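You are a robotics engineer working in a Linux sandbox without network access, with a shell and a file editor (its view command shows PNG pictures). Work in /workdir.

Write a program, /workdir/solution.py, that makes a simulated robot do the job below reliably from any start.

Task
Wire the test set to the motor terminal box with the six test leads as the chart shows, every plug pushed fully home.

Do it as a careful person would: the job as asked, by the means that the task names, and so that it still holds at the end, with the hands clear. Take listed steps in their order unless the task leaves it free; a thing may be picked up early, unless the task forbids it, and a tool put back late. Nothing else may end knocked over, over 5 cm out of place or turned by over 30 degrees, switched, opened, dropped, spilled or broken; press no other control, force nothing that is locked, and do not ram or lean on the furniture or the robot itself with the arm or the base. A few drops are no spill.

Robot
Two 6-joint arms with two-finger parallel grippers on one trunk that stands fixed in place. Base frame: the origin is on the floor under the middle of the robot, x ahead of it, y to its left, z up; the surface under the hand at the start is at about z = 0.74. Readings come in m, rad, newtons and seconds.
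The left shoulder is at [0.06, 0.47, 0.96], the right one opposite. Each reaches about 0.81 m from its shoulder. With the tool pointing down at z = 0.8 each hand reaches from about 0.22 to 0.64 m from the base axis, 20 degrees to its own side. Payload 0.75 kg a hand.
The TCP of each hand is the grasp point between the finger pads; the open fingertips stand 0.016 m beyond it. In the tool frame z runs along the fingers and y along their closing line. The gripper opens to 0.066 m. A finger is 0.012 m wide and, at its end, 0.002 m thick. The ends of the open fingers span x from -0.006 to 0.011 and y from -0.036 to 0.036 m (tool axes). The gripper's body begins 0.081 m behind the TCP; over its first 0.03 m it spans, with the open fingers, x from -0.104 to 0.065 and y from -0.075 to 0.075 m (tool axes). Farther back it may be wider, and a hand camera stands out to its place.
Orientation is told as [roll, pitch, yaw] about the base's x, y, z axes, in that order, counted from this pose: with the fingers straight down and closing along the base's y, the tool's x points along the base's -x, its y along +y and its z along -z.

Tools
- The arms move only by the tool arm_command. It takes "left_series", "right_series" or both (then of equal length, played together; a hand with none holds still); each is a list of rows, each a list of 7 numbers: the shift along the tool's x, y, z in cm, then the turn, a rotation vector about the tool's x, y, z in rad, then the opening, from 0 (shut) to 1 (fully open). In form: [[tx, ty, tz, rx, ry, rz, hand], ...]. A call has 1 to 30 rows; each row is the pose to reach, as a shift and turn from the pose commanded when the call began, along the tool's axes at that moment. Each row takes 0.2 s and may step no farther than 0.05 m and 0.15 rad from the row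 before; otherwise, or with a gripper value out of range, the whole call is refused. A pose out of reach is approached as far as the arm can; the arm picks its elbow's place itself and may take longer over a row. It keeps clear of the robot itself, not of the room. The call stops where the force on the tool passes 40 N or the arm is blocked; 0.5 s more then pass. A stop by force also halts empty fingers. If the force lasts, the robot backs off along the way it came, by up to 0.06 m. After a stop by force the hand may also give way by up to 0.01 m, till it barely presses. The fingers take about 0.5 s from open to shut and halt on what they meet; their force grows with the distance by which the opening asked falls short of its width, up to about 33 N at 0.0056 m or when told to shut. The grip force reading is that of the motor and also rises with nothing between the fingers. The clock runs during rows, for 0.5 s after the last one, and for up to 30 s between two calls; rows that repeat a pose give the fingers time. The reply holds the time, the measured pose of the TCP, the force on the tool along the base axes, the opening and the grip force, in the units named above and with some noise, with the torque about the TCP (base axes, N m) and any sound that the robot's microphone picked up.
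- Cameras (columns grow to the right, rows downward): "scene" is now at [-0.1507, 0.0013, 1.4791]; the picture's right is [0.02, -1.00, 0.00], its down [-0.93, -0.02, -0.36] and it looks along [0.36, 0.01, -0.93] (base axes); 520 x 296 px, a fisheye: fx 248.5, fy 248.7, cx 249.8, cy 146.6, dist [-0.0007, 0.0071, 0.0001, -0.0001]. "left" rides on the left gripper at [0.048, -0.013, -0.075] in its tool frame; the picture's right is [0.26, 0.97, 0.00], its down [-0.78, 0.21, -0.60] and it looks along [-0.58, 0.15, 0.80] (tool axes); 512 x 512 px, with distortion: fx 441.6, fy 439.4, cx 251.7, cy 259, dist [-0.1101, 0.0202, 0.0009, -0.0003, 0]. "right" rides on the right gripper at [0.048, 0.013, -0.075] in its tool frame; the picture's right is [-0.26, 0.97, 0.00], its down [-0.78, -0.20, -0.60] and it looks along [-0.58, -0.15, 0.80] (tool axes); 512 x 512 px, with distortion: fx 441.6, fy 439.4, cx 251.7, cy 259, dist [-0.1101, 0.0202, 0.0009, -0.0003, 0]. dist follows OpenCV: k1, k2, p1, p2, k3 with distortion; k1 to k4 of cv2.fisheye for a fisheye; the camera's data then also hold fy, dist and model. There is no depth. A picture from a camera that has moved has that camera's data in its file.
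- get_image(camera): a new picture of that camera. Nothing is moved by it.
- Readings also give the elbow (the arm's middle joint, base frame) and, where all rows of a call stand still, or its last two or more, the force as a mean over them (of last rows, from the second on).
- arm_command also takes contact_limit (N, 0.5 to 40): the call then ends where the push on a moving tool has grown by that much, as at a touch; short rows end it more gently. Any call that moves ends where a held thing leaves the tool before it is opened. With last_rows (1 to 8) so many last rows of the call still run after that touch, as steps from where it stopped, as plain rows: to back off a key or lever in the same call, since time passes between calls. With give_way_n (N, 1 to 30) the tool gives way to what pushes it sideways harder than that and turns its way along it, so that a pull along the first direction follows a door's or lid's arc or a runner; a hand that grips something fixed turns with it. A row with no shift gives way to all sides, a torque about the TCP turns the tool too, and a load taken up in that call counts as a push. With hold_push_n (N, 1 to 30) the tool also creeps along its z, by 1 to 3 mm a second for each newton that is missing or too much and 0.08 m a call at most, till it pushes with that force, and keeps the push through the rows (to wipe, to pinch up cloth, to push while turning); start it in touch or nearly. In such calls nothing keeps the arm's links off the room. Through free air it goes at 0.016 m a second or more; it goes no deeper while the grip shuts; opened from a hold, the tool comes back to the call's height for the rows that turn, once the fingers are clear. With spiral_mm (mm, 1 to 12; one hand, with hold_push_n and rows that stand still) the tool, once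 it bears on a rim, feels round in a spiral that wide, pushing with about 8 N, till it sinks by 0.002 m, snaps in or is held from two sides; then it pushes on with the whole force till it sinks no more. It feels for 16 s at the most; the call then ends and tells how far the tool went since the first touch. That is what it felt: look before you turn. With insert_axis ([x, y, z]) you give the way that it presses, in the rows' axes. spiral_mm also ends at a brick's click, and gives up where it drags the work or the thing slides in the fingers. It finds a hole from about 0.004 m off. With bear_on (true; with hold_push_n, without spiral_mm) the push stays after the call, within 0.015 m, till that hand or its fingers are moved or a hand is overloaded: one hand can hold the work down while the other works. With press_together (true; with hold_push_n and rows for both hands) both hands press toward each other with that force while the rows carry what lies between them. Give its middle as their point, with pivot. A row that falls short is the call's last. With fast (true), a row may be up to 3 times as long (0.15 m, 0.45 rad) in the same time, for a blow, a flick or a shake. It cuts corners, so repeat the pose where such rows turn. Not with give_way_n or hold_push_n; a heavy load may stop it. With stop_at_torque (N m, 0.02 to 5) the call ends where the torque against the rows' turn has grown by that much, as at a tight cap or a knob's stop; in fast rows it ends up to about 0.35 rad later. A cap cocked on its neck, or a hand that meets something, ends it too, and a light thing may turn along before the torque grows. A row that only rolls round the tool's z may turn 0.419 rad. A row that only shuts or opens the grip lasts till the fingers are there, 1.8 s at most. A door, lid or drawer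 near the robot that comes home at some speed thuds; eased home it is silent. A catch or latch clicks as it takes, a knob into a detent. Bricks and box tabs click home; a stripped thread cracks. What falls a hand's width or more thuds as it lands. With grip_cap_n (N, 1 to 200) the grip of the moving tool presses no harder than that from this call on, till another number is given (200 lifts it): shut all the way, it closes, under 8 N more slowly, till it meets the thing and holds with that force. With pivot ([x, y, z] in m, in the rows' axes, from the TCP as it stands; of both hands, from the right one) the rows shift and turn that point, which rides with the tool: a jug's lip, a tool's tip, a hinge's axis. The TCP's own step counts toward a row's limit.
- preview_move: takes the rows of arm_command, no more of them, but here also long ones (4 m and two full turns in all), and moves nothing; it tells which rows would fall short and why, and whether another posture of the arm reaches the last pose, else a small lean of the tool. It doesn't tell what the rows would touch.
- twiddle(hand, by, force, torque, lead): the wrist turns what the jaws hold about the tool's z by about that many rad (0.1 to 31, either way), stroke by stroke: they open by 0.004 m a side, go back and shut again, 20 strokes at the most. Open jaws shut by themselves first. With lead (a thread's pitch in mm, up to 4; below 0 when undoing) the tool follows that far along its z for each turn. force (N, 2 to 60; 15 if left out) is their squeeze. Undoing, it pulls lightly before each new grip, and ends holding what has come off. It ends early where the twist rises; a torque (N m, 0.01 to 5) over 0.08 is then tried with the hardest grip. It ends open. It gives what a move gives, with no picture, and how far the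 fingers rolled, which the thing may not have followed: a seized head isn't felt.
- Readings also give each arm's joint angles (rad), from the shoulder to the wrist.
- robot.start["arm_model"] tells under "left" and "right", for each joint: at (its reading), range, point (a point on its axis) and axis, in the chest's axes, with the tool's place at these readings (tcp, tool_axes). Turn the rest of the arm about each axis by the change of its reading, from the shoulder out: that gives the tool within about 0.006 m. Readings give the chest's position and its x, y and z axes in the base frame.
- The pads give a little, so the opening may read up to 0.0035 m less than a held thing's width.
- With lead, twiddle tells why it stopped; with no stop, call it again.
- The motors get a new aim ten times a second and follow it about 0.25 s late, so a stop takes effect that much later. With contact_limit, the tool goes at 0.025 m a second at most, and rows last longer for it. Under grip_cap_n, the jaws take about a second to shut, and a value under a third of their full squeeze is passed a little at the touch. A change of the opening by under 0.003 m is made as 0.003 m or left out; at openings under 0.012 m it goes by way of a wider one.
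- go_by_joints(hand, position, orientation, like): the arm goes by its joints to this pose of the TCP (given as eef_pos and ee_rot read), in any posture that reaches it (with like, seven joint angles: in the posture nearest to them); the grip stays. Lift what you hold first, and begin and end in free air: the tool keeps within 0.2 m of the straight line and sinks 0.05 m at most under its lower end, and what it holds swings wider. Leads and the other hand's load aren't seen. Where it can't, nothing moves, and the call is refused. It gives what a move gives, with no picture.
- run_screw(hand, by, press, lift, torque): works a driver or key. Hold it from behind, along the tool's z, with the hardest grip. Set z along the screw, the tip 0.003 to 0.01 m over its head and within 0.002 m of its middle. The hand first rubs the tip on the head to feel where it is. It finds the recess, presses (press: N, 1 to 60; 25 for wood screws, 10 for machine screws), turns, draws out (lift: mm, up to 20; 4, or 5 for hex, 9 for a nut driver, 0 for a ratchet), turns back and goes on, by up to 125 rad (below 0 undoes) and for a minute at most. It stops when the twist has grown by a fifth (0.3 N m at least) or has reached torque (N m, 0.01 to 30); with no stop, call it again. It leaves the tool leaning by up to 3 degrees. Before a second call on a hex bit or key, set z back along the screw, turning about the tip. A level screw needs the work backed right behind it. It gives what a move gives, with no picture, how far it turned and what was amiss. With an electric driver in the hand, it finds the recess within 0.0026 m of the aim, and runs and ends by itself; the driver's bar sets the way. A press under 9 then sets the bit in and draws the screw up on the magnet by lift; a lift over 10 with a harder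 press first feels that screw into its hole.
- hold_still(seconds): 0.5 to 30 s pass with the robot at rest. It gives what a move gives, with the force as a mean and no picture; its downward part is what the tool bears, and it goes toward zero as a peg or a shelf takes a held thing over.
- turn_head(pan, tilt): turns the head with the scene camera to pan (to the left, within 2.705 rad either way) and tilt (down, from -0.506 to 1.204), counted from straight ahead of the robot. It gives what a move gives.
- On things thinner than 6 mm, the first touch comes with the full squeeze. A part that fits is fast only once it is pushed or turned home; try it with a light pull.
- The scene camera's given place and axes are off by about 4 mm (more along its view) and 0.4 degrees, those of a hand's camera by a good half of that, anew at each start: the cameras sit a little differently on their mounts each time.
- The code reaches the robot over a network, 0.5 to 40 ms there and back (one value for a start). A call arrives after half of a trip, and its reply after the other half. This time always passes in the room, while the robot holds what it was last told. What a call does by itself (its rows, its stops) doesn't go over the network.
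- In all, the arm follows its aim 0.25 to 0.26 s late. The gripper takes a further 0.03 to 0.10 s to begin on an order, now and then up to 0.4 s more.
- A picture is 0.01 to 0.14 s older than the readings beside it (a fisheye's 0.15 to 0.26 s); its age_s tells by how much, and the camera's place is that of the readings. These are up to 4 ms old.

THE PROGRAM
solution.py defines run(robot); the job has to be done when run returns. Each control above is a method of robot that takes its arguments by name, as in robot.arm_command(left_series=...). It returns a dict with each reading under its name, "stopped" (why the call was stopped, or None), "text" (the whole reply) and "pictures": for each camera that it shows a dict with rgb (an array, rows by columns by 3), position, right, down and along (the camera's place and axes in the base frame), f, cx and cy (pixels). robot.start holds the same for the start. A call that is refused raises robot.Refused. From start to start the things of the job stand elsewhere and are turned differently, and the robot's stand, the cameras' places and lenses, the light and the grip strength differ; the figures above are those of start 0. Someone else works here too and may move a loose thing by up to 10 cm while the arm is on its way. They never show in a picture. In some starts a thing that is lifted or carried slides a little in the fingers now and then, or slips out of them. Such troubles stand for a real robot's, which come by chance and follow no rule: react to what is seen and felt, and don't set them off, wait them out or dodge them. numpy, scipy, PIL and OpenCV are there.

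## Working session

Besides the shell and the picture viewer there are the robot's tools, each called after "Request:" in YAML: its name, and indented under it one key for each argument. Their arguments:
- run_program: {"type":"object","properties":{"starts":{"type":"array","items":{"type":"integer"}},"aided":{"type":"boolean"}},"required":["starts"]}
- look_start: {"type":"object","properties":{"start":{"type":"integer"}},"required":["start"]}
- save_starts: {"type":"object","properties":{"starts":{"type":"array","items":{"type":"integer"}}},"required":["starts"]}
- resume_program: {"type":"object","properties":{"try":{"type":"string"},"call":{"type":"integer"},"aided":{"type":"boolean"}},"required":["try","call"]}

Start 0 reads:
time_s: 0.0
left_eef_pos: [0.2605, 0.1281, 1.105]
left_ee_rot: [0.017, 0.009, -0.005]
left_ft_force: [-0.5, 0.5, 0.3]
left_torque: [0.0, 0.02, 0.01]
left_opening: 0.0659
left_grasp_force: 0.0
left_joint angles: [1.04, 0.157, 0.0, 1.22, 0.0, 1.784, 1.035]
left_elbow: [0.114, 0.379, 1.2471]
right_eef_pos: [0.2745, -0.0893, 1.0661]
right_ee_rot: [-0.018, 0.009, 0.003]
right_ft_force: [0.2, 0.8, 0.1]
right_torque: [-0.01, 0.01, 0.02]
right_opening: 0.0659
right_grasp_force: 0.1
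right_joint angles: [1.058, 0.29, 0.0, 1.162, 0.0, 1.709, 1.052]
right_elbow: [0.1299, -0.345, 1.23]
chest position: [0.0001, -0.0001, 0.9601]
chest axes: [[1.0, 0.0, 0.0], [0.0, 1.0, 0.0], [0.0, 0.0, 1.0]]
head pan, tilt: [0.023, 1.201]
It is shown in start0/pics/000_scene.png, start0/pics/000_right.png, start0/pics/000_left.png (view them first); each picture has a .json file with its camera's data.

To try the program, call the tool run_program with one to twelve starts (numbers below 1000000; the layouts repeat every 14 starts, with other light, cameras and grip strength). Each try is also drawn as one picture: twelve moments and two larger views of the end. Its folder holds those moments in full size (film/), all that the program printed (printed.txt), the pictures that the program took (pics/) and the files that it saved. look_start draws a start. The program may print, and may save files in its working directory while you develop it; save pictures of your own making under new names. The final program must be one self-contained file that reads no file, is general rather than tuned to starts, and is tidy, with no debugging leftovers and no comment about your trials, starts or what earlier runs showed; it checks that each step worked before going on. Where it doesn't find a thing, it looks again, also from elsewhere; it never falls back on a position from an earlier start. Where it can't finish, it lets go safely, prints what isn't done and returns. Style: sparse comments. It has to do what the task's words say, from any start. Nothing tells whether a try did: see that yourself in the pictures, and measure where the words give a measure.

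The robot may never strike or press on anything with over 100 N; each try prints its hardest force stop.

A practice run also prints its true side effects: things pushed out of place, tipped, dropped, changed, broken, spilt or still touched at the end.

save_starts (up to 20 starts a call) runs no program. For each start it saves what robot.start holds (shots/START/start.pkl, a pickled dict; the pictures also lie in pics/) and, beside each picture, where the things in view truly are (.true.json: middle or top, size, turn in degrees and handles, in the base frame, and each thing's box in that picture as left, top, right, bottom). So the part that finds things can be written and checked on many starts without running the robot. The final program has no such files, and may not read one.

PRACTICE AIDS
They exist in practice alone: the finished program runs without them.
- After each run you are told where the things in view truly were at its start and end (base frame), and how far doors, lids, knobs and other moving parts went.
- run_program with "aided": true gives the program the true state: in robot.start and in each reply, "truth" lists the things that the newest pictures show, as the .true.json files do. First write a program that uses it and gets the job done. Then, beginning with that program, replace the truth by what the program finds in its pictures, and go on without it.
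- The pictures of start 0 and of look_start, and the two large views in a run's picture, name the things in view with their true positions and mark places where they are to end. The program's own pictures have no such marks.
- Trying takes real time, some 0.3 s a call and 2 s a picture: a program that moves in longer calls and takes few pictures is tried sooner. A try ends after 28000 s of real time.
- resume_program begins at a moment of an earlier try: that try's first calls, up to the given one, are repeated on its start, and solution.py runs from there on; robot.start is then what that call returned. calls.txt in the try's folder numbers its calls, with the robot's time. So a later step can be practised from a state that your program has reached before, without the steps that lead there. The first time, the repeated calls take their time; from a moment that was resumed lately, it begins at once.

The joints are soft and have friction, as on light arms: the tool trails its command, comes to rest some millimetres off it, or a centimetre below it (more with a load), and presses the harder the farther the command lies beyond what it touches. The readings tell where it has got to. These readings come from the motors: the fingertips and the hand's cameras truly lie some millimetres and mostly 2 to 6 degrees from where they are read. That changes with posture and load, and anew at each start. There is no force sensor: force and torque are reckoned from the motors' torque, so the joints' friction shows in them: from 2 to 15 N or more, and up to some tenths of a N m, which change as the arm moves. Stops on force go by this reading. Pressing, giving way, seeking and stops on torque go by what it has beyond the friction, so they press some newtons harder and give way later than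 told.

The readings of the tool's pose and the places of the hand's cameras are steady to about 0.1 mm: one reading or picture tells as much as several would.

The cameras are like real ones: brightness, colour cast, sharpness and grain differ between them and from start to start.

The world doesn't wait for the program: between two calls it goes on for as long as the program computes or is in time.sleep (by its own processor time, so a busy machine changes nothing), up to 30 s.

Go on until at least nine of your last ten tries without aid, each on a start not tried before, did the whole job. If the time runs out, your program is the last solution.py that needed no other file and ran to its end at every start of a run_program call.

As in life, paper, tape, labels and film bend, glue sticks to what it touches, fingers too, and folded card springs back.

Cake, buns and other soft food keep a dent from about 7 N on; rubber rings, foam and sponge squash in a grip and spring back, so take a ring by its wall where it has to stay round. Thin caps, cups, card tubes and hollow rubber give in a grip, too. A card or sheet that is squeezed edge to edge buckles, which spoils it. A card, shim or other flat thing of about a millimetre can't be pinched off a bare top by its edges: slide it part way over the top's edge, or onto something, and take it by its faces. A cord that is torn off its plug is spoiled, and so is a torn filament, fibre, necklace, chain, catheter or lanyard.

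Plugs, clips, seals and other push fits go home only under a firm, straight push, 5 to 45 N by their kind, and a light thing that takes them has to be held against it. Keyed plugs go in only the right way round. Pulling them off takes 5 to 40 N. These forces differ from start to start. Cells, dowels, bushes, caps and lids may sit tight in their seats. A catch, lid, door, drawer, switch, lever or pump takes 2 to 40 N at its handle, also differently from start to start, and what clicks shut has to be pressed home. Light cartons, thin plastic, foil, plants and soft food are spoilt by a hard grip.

```bash
cd /workdir; ls -laR . | head -50; cat start0/pics/*.json; nproc; free -g; python3 -c "import cv2, scipy, numpy; print(cv2.__version__, scipy.__version__, numpy.__version__)"; pip list 2>/dev/null
```

```text
.:
total 16
drwxr-xr-x  4 agent agent 4096 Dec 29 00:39 .
drwxr-xr-x 22 root  root  4096 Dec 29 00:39 ..
drwxr-xr-x  2 agent agent 4096 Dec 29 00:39 pics
drwxr-xr-x  3 agent agent 4096 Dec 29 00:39 start0

./pics:
total 8
drwxr-xr-x 2 agent agent 4096 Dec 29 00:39 .
drwxr-xr-x 4 agent agent 4096 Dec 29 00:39 ..

./start0:
total 12
drwxr-xr-x 3 agent agent 4096 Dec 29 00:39 .
drwxr-xr-x 4 agent agent 4096 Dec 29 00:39 ..
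drwxr-xr-x 2 agent agent 4096 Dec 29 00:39 pics

./start0/pics:
total 928
drwxr-xr-x 2 agent agent   4096 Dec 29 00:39 .
drwxr-xr-x 3 agent agent   4096 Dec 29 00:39 ..
-rw-r--r-- 1 agent agent    275 Jan  1  1970 000_left.json
-rw-r--r-- 1 agent agent 366767 Jan  1  1970 000_left.png
-rw-r--r-- 1 agent agent    278 Jan  1  1970 000_right.json
-rw-r--r-- 1 agent agent 340880 Jan  1  1970 000_right.png
-rw-r--r-- 1 agent agent    274 Jan  1  1970 000_scene.json
-rw-r--r-- 1 agent agent 216010 Jan  1  1970 000_scene.png
{"position": [0.214, 0.1147, 1.1801], "right": [-0.2492, 0.9682, 0.0211], "down": [0.782, 0.1883, 0.5942], "along": [0.5713, 0.1645, -0.8041], "f": 441.6, "cx": 251.7, "cy": 259.0, "fy": 439.4, "dist": [-0.1101, 0.0202, 0.0009, -0.0003, 0], "model": "radial", "age_s": 0.036}{"position": [0.2269, -0.0753, 1.1421], "right": [0.2539, 0.9671, -0.0169], "down": [0.7806, -0.1945, 0.594], "along": [0.5711, -0.164, -0.8043], "f": 441.6, "cx": 251.7, "cy": 259.0, "fy": 439.4, "dist": [-0.1101, 0.0202, 0.0009, -0.0003, 0], "model": "radial", "age_s": 0.032}{"position": [-0.1507, 0.0013, 1.4791], "right": [0.0225, -0.9997, 0.0], "down": [-0.9318, -0.021, -0.3624], "along": [0.3623, 0.0082, -0.932], "f": 248.5, "cx": 249.8, "cy": 146.6, "fy": 248.7, "dist": [-0.0007, 0.0071, 0.0001, -0.0001], "model": "fisheye", "age_s": 0.202}2
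               total        used        free      shared  buff/cache   available
Mem:               3           0           3           0           0           3
Swap:              0           0           0
4.12.0 1.16.1 2.3.5
```

View /workdir/start0/pics/000_scene.png

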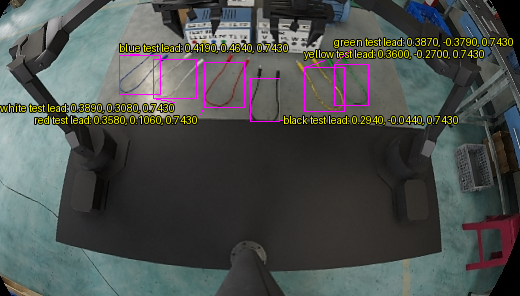

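View /workdir/start0/pics/000_right.png

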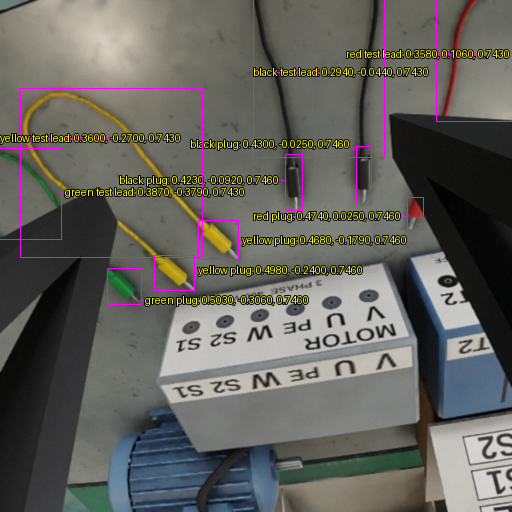

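View /workdir/start0/pics/000_left.png

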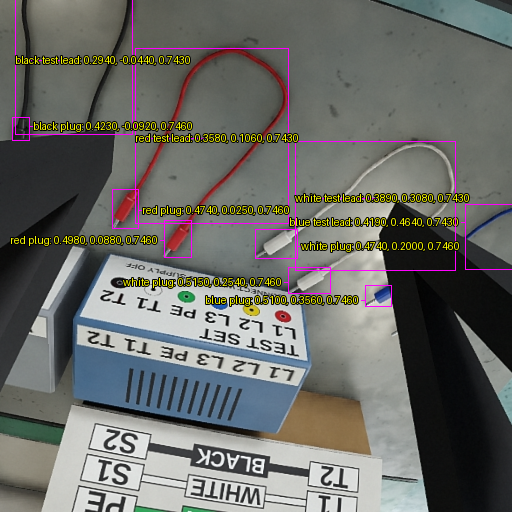

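Request:
save_starts:
  starts: [0,1,2,3,4,5,6,7,8,9,10,11,12,13]

```text
shots/0: start.pkl, pics/000_scene.true.json, pics/000_right.true.json, pics/000_left.true.json
shots/1: start.pkl, pics/000_scene.true.json, pics/000_right.true.json, pics/000_left.true.json
shots/2: start.pkl, pics/000_scene.true.json, pics/000_right.true.json, pics/000_left.true.json
shots/3: start.pkl, pics/000_scene.true.json, pics/000_right.true.json, pics/000_left.true.json
shots/4: start.pkl, pics/000_scene.true.json, pics/000_right.true.json, pics/000_left.true.json
shots/5: start.pkl, pics/000_scene.true.json, pics/000_right.true.json, pics/000_left.true.json
shots/6: start.pkl, pics/000_scene.true.json, pics/000_right.true.json, pics/000_left.true.json
shots/7: start.pkl, pics/000_scene.true.json, pics/000_right.true.json, pics/000_left.true.json
shots/8: start.pkl, pics/000_scene.true.json, pics/000_right.true.json, pics/000_left.true.json
shots/9: start.pkl, pics/000_scene.true.json, pics/000_right.true.json, pics/000_left.true.json
shots/10: start.pkl, pics/000_scene.true.json, pics/000_right.true.json, pics/000_left.true.json
shots/11: start.pkl, pics/000_scene.true.json, pics/000_right.true.json, pics/000_left.true.json
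shots/12: start.pkl, pics/000_scene.true.json, pics/000_right.true.json, pics/000_left.true.json
shots/13: start.pkl, pics/000_scene.true.json, pics/000_right.true.json, pics/000_left.true.json
```

Request:
look_start:
  start: 1

```text
time_s: 0.0
left_eef_pos: [0.3241, 0.1418, 1.0173]
left_ee_rot: [0.017, 0.014, -0.002]
left_ft_force: [-0.5, 0.9, -0.2]
left_torque: [0.0, -0.02, 0.01]
left_opening: 0.066
left_grasp_force: 0.0
left_joint angles: [0.894, 0.23, 0.0, 1.412, 0.0, 1.522, 0.89]
left_elbow: [0.139, 0.371, 1.238]
right_eef_pos: [0.2734, -0.0915, 1.0894]
right_ee_rot: [-0.019, 0.009, 0.006]
right_ft_force: [-0.7, -0.6, -0.4]
right_torque: [0.03, 0.0, 0.02]
right_opening: 0.066
right_grasp_force: 0.1
right_joint angles: [1.058, 0.297, 0.0, 1.073, 0.0, 1.792, 1.051]
right_elbow: [0.131, -0.3439, 1.2291]
chest position: [-0.0003, -0.0001, 0.96]
chest axes: [[1.0, 0.0, 0.0], [0.0, 1.0, 0.0], [0.0, 0.0, 1.0]]
head pan, tilt: [-0.089, 0.998]
pictures: runs/002_start1/pics/000_scene.png, runs/002_start1/pics/000_right.png, runs/002_start1/pics/000_left.png
```

```bash
cd /workdir; ls -R shots/0; cat shots/0/pics/000_scene.true.json; echo; cat shots/0/pics/000_left.true.json; echo;  python3 -c "
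import pickle
s=pickle.load(open('shots/0/start.pkl','rb'))
for k,v in s.items():
    if k=='pictures':
        for c,p in v.items(): print(c,{a:(b.shape if hasattr(b,'shape') and a=='rgb' else b) for a,b in p.items()})
    else: print(k,repr(v))
"
```

```text
shots/0:
pics
start.pkl

shots/0/pics:
000_left.json
000_left.png
000_left.true.json
000_right.json
000_right.png
000_right.true.json
000_scene.json
000_scene.png
000_scene.true.json
{"time_s": 0.0, "things": [{"name": "blue test lead", "centre": [0.419, 0.464, 0.743], "corners": [[0.382, 0.535, 0.742], [0.342, 0.486, 0.742], [0.484, 0.375, 0.746], [0.524, 0.43, 0.746]], "top_z": 0.746, "box": [119, 55, 160, 94]}, {"name": "blue plug", "centre": [0.51, 0.356, 0.746], "size": [0.013, 0.013, 0.049], "yaw": -126.0, "tilt": 90, "foot_top_z": [0.74, 0.753]}, {"name": "white test lead", "centre": [0.389, 0.308, 0.743], "corners": [[0.355, 0.374, 0.742], [0.315, 0.318, 0.742], [0.448, 0.22, 0.746], [0.489, 0.274, 0.746]], "top_z": 0.746, "box": [153, 59, 196, 98]}, {"name": "white plug", "centre": [0.515, 0.254, 0.746], "size": [0.013, 0.013, 0.049], "yaw": -128.0, "tilt": 90, "foot_top_z": [0.74, 0.753]}, {"name": "white plug", "centre": [0.474, 0.2, 0.746], "size": [0.013, 0.013, 0.049], "yaw": -127.0, "tilt": 90, "foot_top_z": [0.74, 0.753]}, {"name": "red test lead", "centre": [0.358, 0.106, 0.743], "corners": [[0.304, 0.166, 0.742], [0.278, 0.103, 0.742], [0.443, 0.037, 0.746], [0.468, 0.1, 0.746]], "top_z": 0.746, "box": [204, 62, 244, 107]}, {"name": "red plug", "centre": [0.498, 0.088, 0.746], "size": [0.013, 0.013, 0.049], "yaw": -111.0, "tilt": 90, "foot_top_z": [0.74, 0.753]}, {"name": "red plug", "centre": [0.474, 0.025, 0.746], "size": [0.013, 0.013, 0.049], "yaw": -111.0, "tilt": 90, "foot_top_z": [0.74, 0.753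]}, {"name": "black test lead", "centre": [0.294, -0.044, 0.743], "corners": [[0.231, -0.006, 0.742], [0.225, -0.074, 0.742], [0.39, -0.089, 0.746], [0.397, -0.021, 0.746]], "top_z": 0.746, "box": [250, 78, 279, 121]}, {"name": "black plug", "centre": [0.43, -0.025, 0.746], "size": [0.013, 0.013, 0.049], "yaw": -96.0, "tilt": 90, "foot_top_z": [0.74, 0.753]}, {"name": "black plug", "centre": [0.423, -0.092, 0.746], "size": [0.013, 0.013, 0.049], "yaw": -96.0, "tilt": 90, "foot_top_z": [0.74, 0.753]}, {"name": "yellow test lead", "centre": [0.36, -0.27, 0.743], "corners": [[0.439, -0.193, 0.746], [0.279, -0.279, 0.742], [0.308, -0.33, 0.742], [0.469, -0.254, 0.746]], "top_z": 0.746, "box": [304, 67, 344, 111]}, {"name": "yellow plug", "centre": [0.468, -0.179, 0.746], "size": [0.013, 0.013, 0.049], "yaw": -64.0, "tilt": 90, "foot_top_z": [0.74, 0.753]}, {"name": "yellow plug", "centre": [0.498, -0.24, 0.746], "size": [0.013, 0.013, 0.049], "yaw": -64.0, "tilt": 90, "foot_top_z": [0.74, 0.753]}, {"name": "green test lead", "centre": [0.387, -0.379, 0.743], "corners": [[0.472, -0.316, 0.746], [0.313, -0.37, 0.742], [0.336, -0.435, 0.742], [0.493, -0.381, 0.746]], "top_z": 0.746, "box": [334, 64, 368, 105]}, {"name": "green plug", "centre": [0.503, -0.306, 0.746], "size": [0.013, 0.013, 0.049], "yaw": -72.0, "tilt": 90, "foot_top_z": [0.74, 0.753]}]}
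{"time_s": 0.0, "things": [{"name": "blue test lead", "centre": [0.419, 0.464, 0.743], "corners": [[0.382, 0.535, 0.742], [0.342, 0.486, 0.742], [0.484, 0.375, 0.746], [0.524, 0.43, 0.746]], "top_z": 0.746, "box": [465, 204, 525, 269]}, {"name": "blue plug", "centre": [0.51, 0.356, 0.746], "size": [0.013, 0.013, 0.049], "yaw": -126.0, "tilt": 90, "foot_top_z": [0.74, 0.753], "box": [365, 285, 391, 306]}, {"name": "white test lead", "centre": [0.389, 0.308, 0.743], "corners": [[0.355, 0.374, 0.742], [0.315, 0.318, 0.742], [0.448, 0.22, 0.746], [0.489, 0.274, 0.746]], "top_z": 0.746, "box": [295, 141, 455, 270]}, {"name": "white plug", "centre": [0.515, 0.254, 0.746], "size": [0.013, 0.013, 0.049], "yaw": -128.0, "tilt": 90, "foot_top_z": [0.74, 0.753], "box": [288, 267, 330, 293]}, {"name": "white plug", "centre": [0.474, 0.2, 0.746], "size": [0.013, 0.013, 0.049], "yaw": -127.0, "tilt": 90, "foot_top_z": [0.74, 0.753], "box": [255, 229, 297, 258]}, {"name": "red test lead", "centre": [0.358, 0.106, 0.743], "corners": [[0.304, 0.166, 0.742], [0.278, 0.103, 0.742], [0.443, 0.037, 0.746], [0.468, 0.1, 0.746]], "top_z": 0.746, "box": [135, 48, 288, 223]}, {"name": "red plug", "centre": [0.498, 0.088, 0.746], "size": [0.013, 0.013, 0.049], "yaw": -111.0, "tilt": 90, "foot_top_z": [0.74, 0.753], "box": [164, 220, 191, 257]}, {"name": "red plug", "centre": [0.474, 0.025, 0.746], "size": [0.013, 0.013, 0.049], "yaw": -111.0, "tilt": 90, "foot_top_z": [0.74, 0.753], "box": [112, 189, 138, 228]}, {"name": "black test lead", "centre": [0.294, -0.044, 0.743], "corners": [[0.231, -0.006, 0.742], [0.225, -0.074, 0.742], [0.39, -0.089, 0.746], [0.397, -0.021, 0.746]], "top_z": 0.746, "box": [15, -11, 132, 134]}, {"name": "black plug", "centre": [0.43, -0.025, 0.746], "size": [0.013, 0.013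, 0.049], "yaw": -96.0, "tilt": 90, "foot_top_z": [0.74, 0.753]}, {"name": "black plug", "centre": [0.423, -0.092, 0.746], "size": [0.013, 0.013, 0.049], "yaw": -96.0, "tilt": 90, "foot_top_z": [0.74, 0.753], "box": [12, 117, 29, 140]}, {"name": "yellow test lead", "centre": [0.36, -0.27, 0.743], "corners": [[0.439, -0.193, 0.746], [0.279, -0.279, 0.742], [0.308, -0.33, 0.742], [0.469, -0.254, 0.746]], "top_z": 0.746}, {"name": "yellow plug", "centre": [0.468, -0.179, 0.746], "size": [0.013, 0.013, 0.049], "yaw": -64.0, "tilt": 90, "foot_top_z": [0.74, 0.753]}, {"name": "yellow plug", "centre": [0.498, -0.24, 0.746], "size": [0.013, 0.013, 0.049], "yaw": -64.0, "tilt": 90, "foot_top_z": [0.74, 0.753]}, {"name": "green test lead", "centre": [0.387, -0.379, 0.743], "corners": [[0.472, -0.316, 0.746], [0.313, -0.37, 0.742], [0.336, -0.435, 0.742], [0.493, -0.381, 0.746]], "top_z": 0.746}, {"name": "green plug", "centre": [0.503, -0.306, 0.746], "size": [0.013, 0.013, 0.049], "yaw": -72.0, "tilt": 90, "foot_top_z": [0.74, 0.753]}]}
stopped None
text 'time_s: 0.0\nleft_eef_pos: [0.2605, 0.1281, 1.105]\nleft_ee_rot: [0.017, 0.009, -0.005]\nleft_ft_force: [-0.5, 0.5, 0.3]\nleft_torque: [0.0, 0.02, 0.01]\nleft_opening: 0.0659\nleft_grasp_force: 0.0\nleft_joint angles: [1.04, 0.157, 0.0, 1.22, 0.0, 1.784, 1.035]\nleft_elbow: [0.114, 0.379, 1.2471]\nright_eef_pos: [0.2745, -0.0893, 1.0661]\nright_ee_rot: [-0.018, 0.009, 0.003]\nright_ft_force: [0.2, 0.8, 0.1]\nright_torque: [-0.01, 0.01, 0.02]\nright_opening: 0.0659\nright_grasp_force: 0.1\nright_joint angles: [1.058, 0.29, 0.0, 1.162, 0.0, 1.709, 1.052]\nright_elbow: [0.1299, -0.345, 1.23]\nchest position: [0.0001, -0.0001, 0.9601]\nchest axes: [[1.0, 0.0, 0.0], [0.0, 1.0, 0.0], [0.0, 0.0, 1.0]]\nhead pan, tilt: [0.023, 1.201]'
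time_s 0.0
left_eef_pos [0.2605, 0.1281, 1.105]
left_ee_rot [0.017, 0.009, -0.005]
left_ft_force [-0.5, 0.5, 0.3]
left_torque [0.0, 0.02, 0.01]
left_opening 0.0659
left_grasp_force 0.0
left_joint angles [1.04, 0.157, 0.0, 1.22, 0.0, 1.784, 1.035]
left_elbow [0.114, 0.379, 1.2471]
right_eef_pos [0.2745, -0.0893, 1.0661]
right_ee_rot [-0.018, 0.009, 0.003]
right_ft_force [0.2, 0.8, 0.1]
right_torque [-0.01, 0.01, 0.02]
right_opening 0.0659
right_grasp_force 0.1
right_joint angles [1.058, 0.29, 0.0, 1.162, 0.0, 1.709, 1.052]
right_elbow [0.1299, -0.345, 1.23]
chest position [0.0001, -0.0001, 0.9601]
chest axes [[1.0, 0.0, 0.0], [0.0, 1.0, 0.0], [0.0, 0.0, 1.0]]
head pan, tilt [0.023, 1.201]
scene {'position': array([-1.5070e-01,  1.3000e-03,  1.4791e+00]), 'right': array([ 0.0225, -0.9997,  0.    ]), 'down': array([-0.9318, -0.021 , -0.3624]), 'along': array([ 0.3623,  0.0082, -0.932 ]), 'f': 248.5, 'cx': 249.8, 'cy': 146.6, 'fy': 248.7, 'dist': array([-0.0007,  0.0071,  0.0001, -0.0001]), 'model': 'fisheye', 'age_s': 0.202, 'rgb': (296, 520, 3)}
right {'position': array([ 0.2269, -0.0753,  1.1421]), 'right': array([ 0.2539,  0.9671, -0.0169]), 'down': array([ 0.7806, -0.1945,  0.594 ]), 'along': array([ 0.5711, -0.164 , -0.8043]), 'f': 441.6, 'cx': 251.7, 'cy': 259.0, 'fy': 439.4, 'dist': array([-0.1101,  0.0202,  0.0009, -0.0003,  0.    ]), 'model': 'radial', 'age_s': 0.032, 'rgb': (512, 512, 3)}
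left {'position': array([0.214 , 0.1147, 1.1801]), 'right': array([-0.2492,  0.9682,  0.0211]), 'down': array([0.782 , 0.1883, 0.5942]), 'along': array([ 0.5713,  0.1645, -0.8041]), 'f': 441.6, 'cx': 251.7, 'cy': 259.0, 'fy': 439.4, 'dist': array([-0.1101,  0.0202,  0.0009, -0.0003,  0.    ]), 'model': 'radial', 'age_s': 0.036, 'rgb': (512, 512, 3)}
arm_model {'left': {'at': [1.04074, 0.15778, 0.0, 1.21964, -0.00035, 1.78425, 1.03515], 'range': [[-3.05433, 3.05433], [-1.81514, 1.22173], [0.0, 0.0], [0.03491, 3.10669], [-3.05433, 3.05433], [-1.8326, 2.19911], [-3.05433, 3.05433]], 'point': [[0.06, 0.47, -0.048], [0.06, 0.47, 0.0], [0.06, 0.47, 0.0], [0.1136, 0.3786, 0.2869], [0.2128, 0.2093, 0.3253], [0.2624, 0.1246, 0.3446], [0.2614, 0.1264, 0.2398]], 'axis': [[0.0, 0.0, -1.0], [0.8628, 0.5056, 0.0], [0.0, 0.0, 0.0], [0.8628, 0.5056, 0.0], [-0.4962, 0.8467, -0.1922], [0.8627, 0.5057, 0.0004], [0.0099, -0.0176, 0.9998]], 'slides': [False, False, False, False, False, False, False], 'tcp': [0.2605, 0.1281, 0.1449], 'tool_axes': [[-0.9999, 0.0046, 0.0091], [0.0048, 0.9998, 0.0175], [-0.0091, 0.0176, -0.9998]]}, 'right': {'at': [1.05819, 0.29025, 0.0, 1.16204, -0.0007, 1.70903, 1.05296], 'range': [[-3.05433, 3.05433], [-1.81514, 1.22173], [0.0, 0.0], [0.03491, 3.10669], [-3.05433, 3.05433], [-1.8326, 2.19911], [-3.05433, 3.05433]], 'point': [[0.06, -0.47, -0.0481], [0.06, -0.47, 0.0], [0.06, -0.47, 0.0], [0.1301, -0.3454, 0.2704], [0.2275, -0.1724, 0.294], [0.2762, -0.0858, 0.3059], [0.2753, -0.0877, 0.2011]], 'axis': [[0.0, 0.0, 1.0], [-0.8714, 0.4905, 0.0], [0.0, 0.0, 0.0], [-0.8714, 0.4905, 0.0], [0.4871, 0.8653, 0.1182], [-0.8714, 0.4906, -0.0008], [-0.009, -0.0175, -0.9998]], 'slides': [False, False, False, False, False, False, False], 'tcp': [0.2745, -0.0893, 0.1062], 'tool_axes':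 [[-1.0, -0.0043, 0.0083], [-0.0044, 0.9998, -0.0175], [-0.0082, -0.0175, -0.9998]]}}
```

View /workdir/runs/002_start1/pics/000_scene.png

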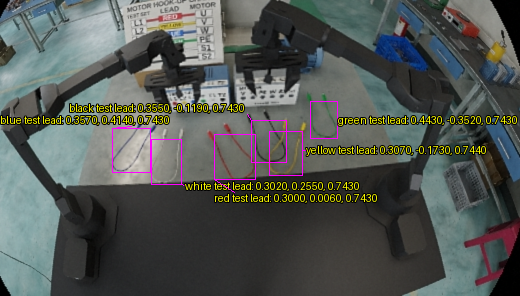

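```bash
cd /workdir; mkdir -p dev; cat > dev/mont.py <<'E'
import pickle, numpy as np, cv2
S=[pickle.load(open(f'shots/{i}/start.pkl','rb')) for i in range(14)]
ims=[s['pictures']['scene']['rgb'] for s in S]+[np.zeros((296,520,3),np.uint8)]
M=np.vstack([np.hstack(ims[i*3:i*3+3]) for i in range(5)])
cv2.imwrite('dev/m_scene.png',M[...,::-1])
for j in range(0,14,4):
    rows=[]
    t=[np.hstack([np.rot90(s['pictures']['left']['rgb'],2),np.rot90(s['pictures']['right']['rgb'],2)]) for s in S[j:j+4]]
    while len(t)<4: t.append(np.zeros_like(t[0]))
    cv2.imwrite(f'dev/m_hand{j}.png',np.vstack([np.hstack(t[:2]),np.hstack(t[2:])])[...,::-1])
for s in S:
    print(s['head pan, tilt'], s['chest position'], s['left_eef_pos'], s['right_eef_pos'], [ (round(p['f']),round(p['fy']),p['cx'],p['cy'],p['rgb'].shape[:2]) for p in s['pictures'].values()], s['pictures']['scene']['position'])
E
python3 dev/mont.py
```

```text
[0.023, 1.201] [0.0001, -0.0001, 0.9601] [0.2605, 0.1281, 1.105] [0.2745, -0.0893, 1.0661] [(248, 249, 249.8, 146.6, (296, 520)), (442, 439, 251.7, 259.0, (512, 512)), (442, 439, 251.7, 259.0, (512, 512))] [-1.5070e-01  1.3000e-03  1.4791e+00]
[-0.089, 0.998] [-0.0003, -0.0001, 0.96] [0.3241, 0.1418, 1.0173] [0.2734, -0.0915, 1.0894] [(248, 249, 249.8, 146.6, (296, 520)), (442, 439, 251.7, 259.0, (512, 512)), (442, 439, 251.7, 259.0, (512, 512))] [-0.1369 -0.0063  1.4918]
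[-0.021, 0.618] [0.0, -0.0001, 0.9599] [0.371, 0.1929, 1.017] [0.266, -0.1145, 1.0635] [(248, 249, 249.8, 146.6, (296, 520)), (442, 439, 251.7, 259.0, (512, 512)), (442, 439, 251.7, 259.0, (512, 512))] [-0.1182 -0.0018  1.5225]
[-0.133, 1.201] [-0.0, 0.0, 0.9601] [0.3173, 0.1576, 1.039] [0.3338, -0.1139, 1.0167] [(248, 249, 249.8, 146.6, (296, 520)), (442, 439, 251.7, 259.0, (512, 512)), (442, 439, 251.7, 259.0, (512, 512))] [-0.1511 -0.0074  1.4791]
[0.082, 0.59] [-0.0, 0.0, 0.9599] [0.3944, 0.3992, 1.0627] [0.2871, -0.0049, 1.0152] [(248, 249, 249.8, 146.6, (296, 520)), (442, 439, 251.7, 259.0, (512, 512)), (442, 439, 251.7, 259.0, (512, 512))] [-0.1176  0.0073  1.525 ]
[-0.061, 0.848] [-0.0001, 0.0001, 0.96] [0.3259, 0.1383, 1.0599] [0.3244, -0.1387, 1.0172] [(248, 249, 249.8, 146.6, (296, 520)), (442, 439, 251.7, 259.0, (512, 512)), (442, 439, 251.7, 259.0, (512, 512))] [-0.128  -0.0048  1.5032]
[-0.187, 0.675] [0.0001, -0.0002, 0.96] [0.3001, 0.1894, 1.119] [0.2735, -0.0913, 1.0562] [(248, 249, 249.8, 146.6, (296, 520)), (442, 439, 251.7, 259.0, (512, 512)), (442, 439, 251.7, 259.0, (512, 512))] [-0.1217 -0.0161  1.5175]
[-0.091, 1.173] [-0.0, -0.0, 0.96] [0.2695, 0.1068, 1.069] [0.3313, -0.1204, 1.0172] [(248, 249, 249.8, 146.6, (296, 520)), (442, 439, 251.7, 259.0, (512, 512)), (442, 439, 251.7, 259.0, (512, 512))] [-0.1488 -0.0053  1.4806]
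[-0.073, 0.599] [-0.0, 0.0002, 0.96] [0.3323, 0.1218, 1.0168] [0.3257, -0.1369, 1.0408] [(248, 249, 249.8, 146.6, (296, 520)), (442, 439, 251.7, 259.0, (512, 512)), (442, 439, 251.7, 259.0, (512, 512))] [-0.1178 -0.0066  1.5242]
[0.424, 0.824] [0.0, 0.0001, 0.9601] [0.3231, 0.1434, 1.0175] [0.2638, -0.118, 1.0864] [(248, 249, 249.8, 146.6, (296, 520)), (442, 439, 251.7, 259.0, (512, 512)), (442, 439, 251.7, 259.0, (512, 512))] [-0.1337  0.0331  1.5051]
[-0.141, 0.956] [-0.0001, 0.0001, 0.96] [0.3088, 0.1731, 1.1076] [0.2751, -0.0884, 1.0757] [(248, 249, 249.8, 146.6, (296, 520)), (442, 439, 251.7, 259.0, (512, 512)), (442, 439, 251.7, 259.0, (512, 512))] [-0.1347 -0.0103  1.4948]
[-0.307, 0.96] [0.0001, -0.0002, 0.96] [0.2755, 0.0895, 1.078] [0.326, -0.135, 1.017] [(248, 249, 249.8, 146.6, (296, 520)), (442, 439, 251.7, 259.0, (512, 512)), (442, 439, 251.7, 259.0, (512, 512))] [-0.1375 -0.022   1.4946]
[0.332, 1.094] [-0.0001, -0.0002, 0.96] [0.3558, 0.2198, 1.0631] [0.3389, -0.094, 1.0159] [(248, 249, 249.8, 146.6, (296, 520)), (442, 439, 251.7, 259.0, (512, 512)), (442, 439, 251.7, 259.0, (512, 512))] [-0.1464  0.0209  1.4853]
[0.358, 1.012] [0.0, -0.0001, 0.9601] [0.3904, 0.306, 1.0849] [0.3506, -0.0236, 1.0151] [(248, 249, 249.8, 146.6, (296, 520)), (442, 439, 251.7, 259.0, (512, 512)), (442, 439, 251.7, 259.0, (512, 512))] [-0.1401  0.025   1.4879]
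```

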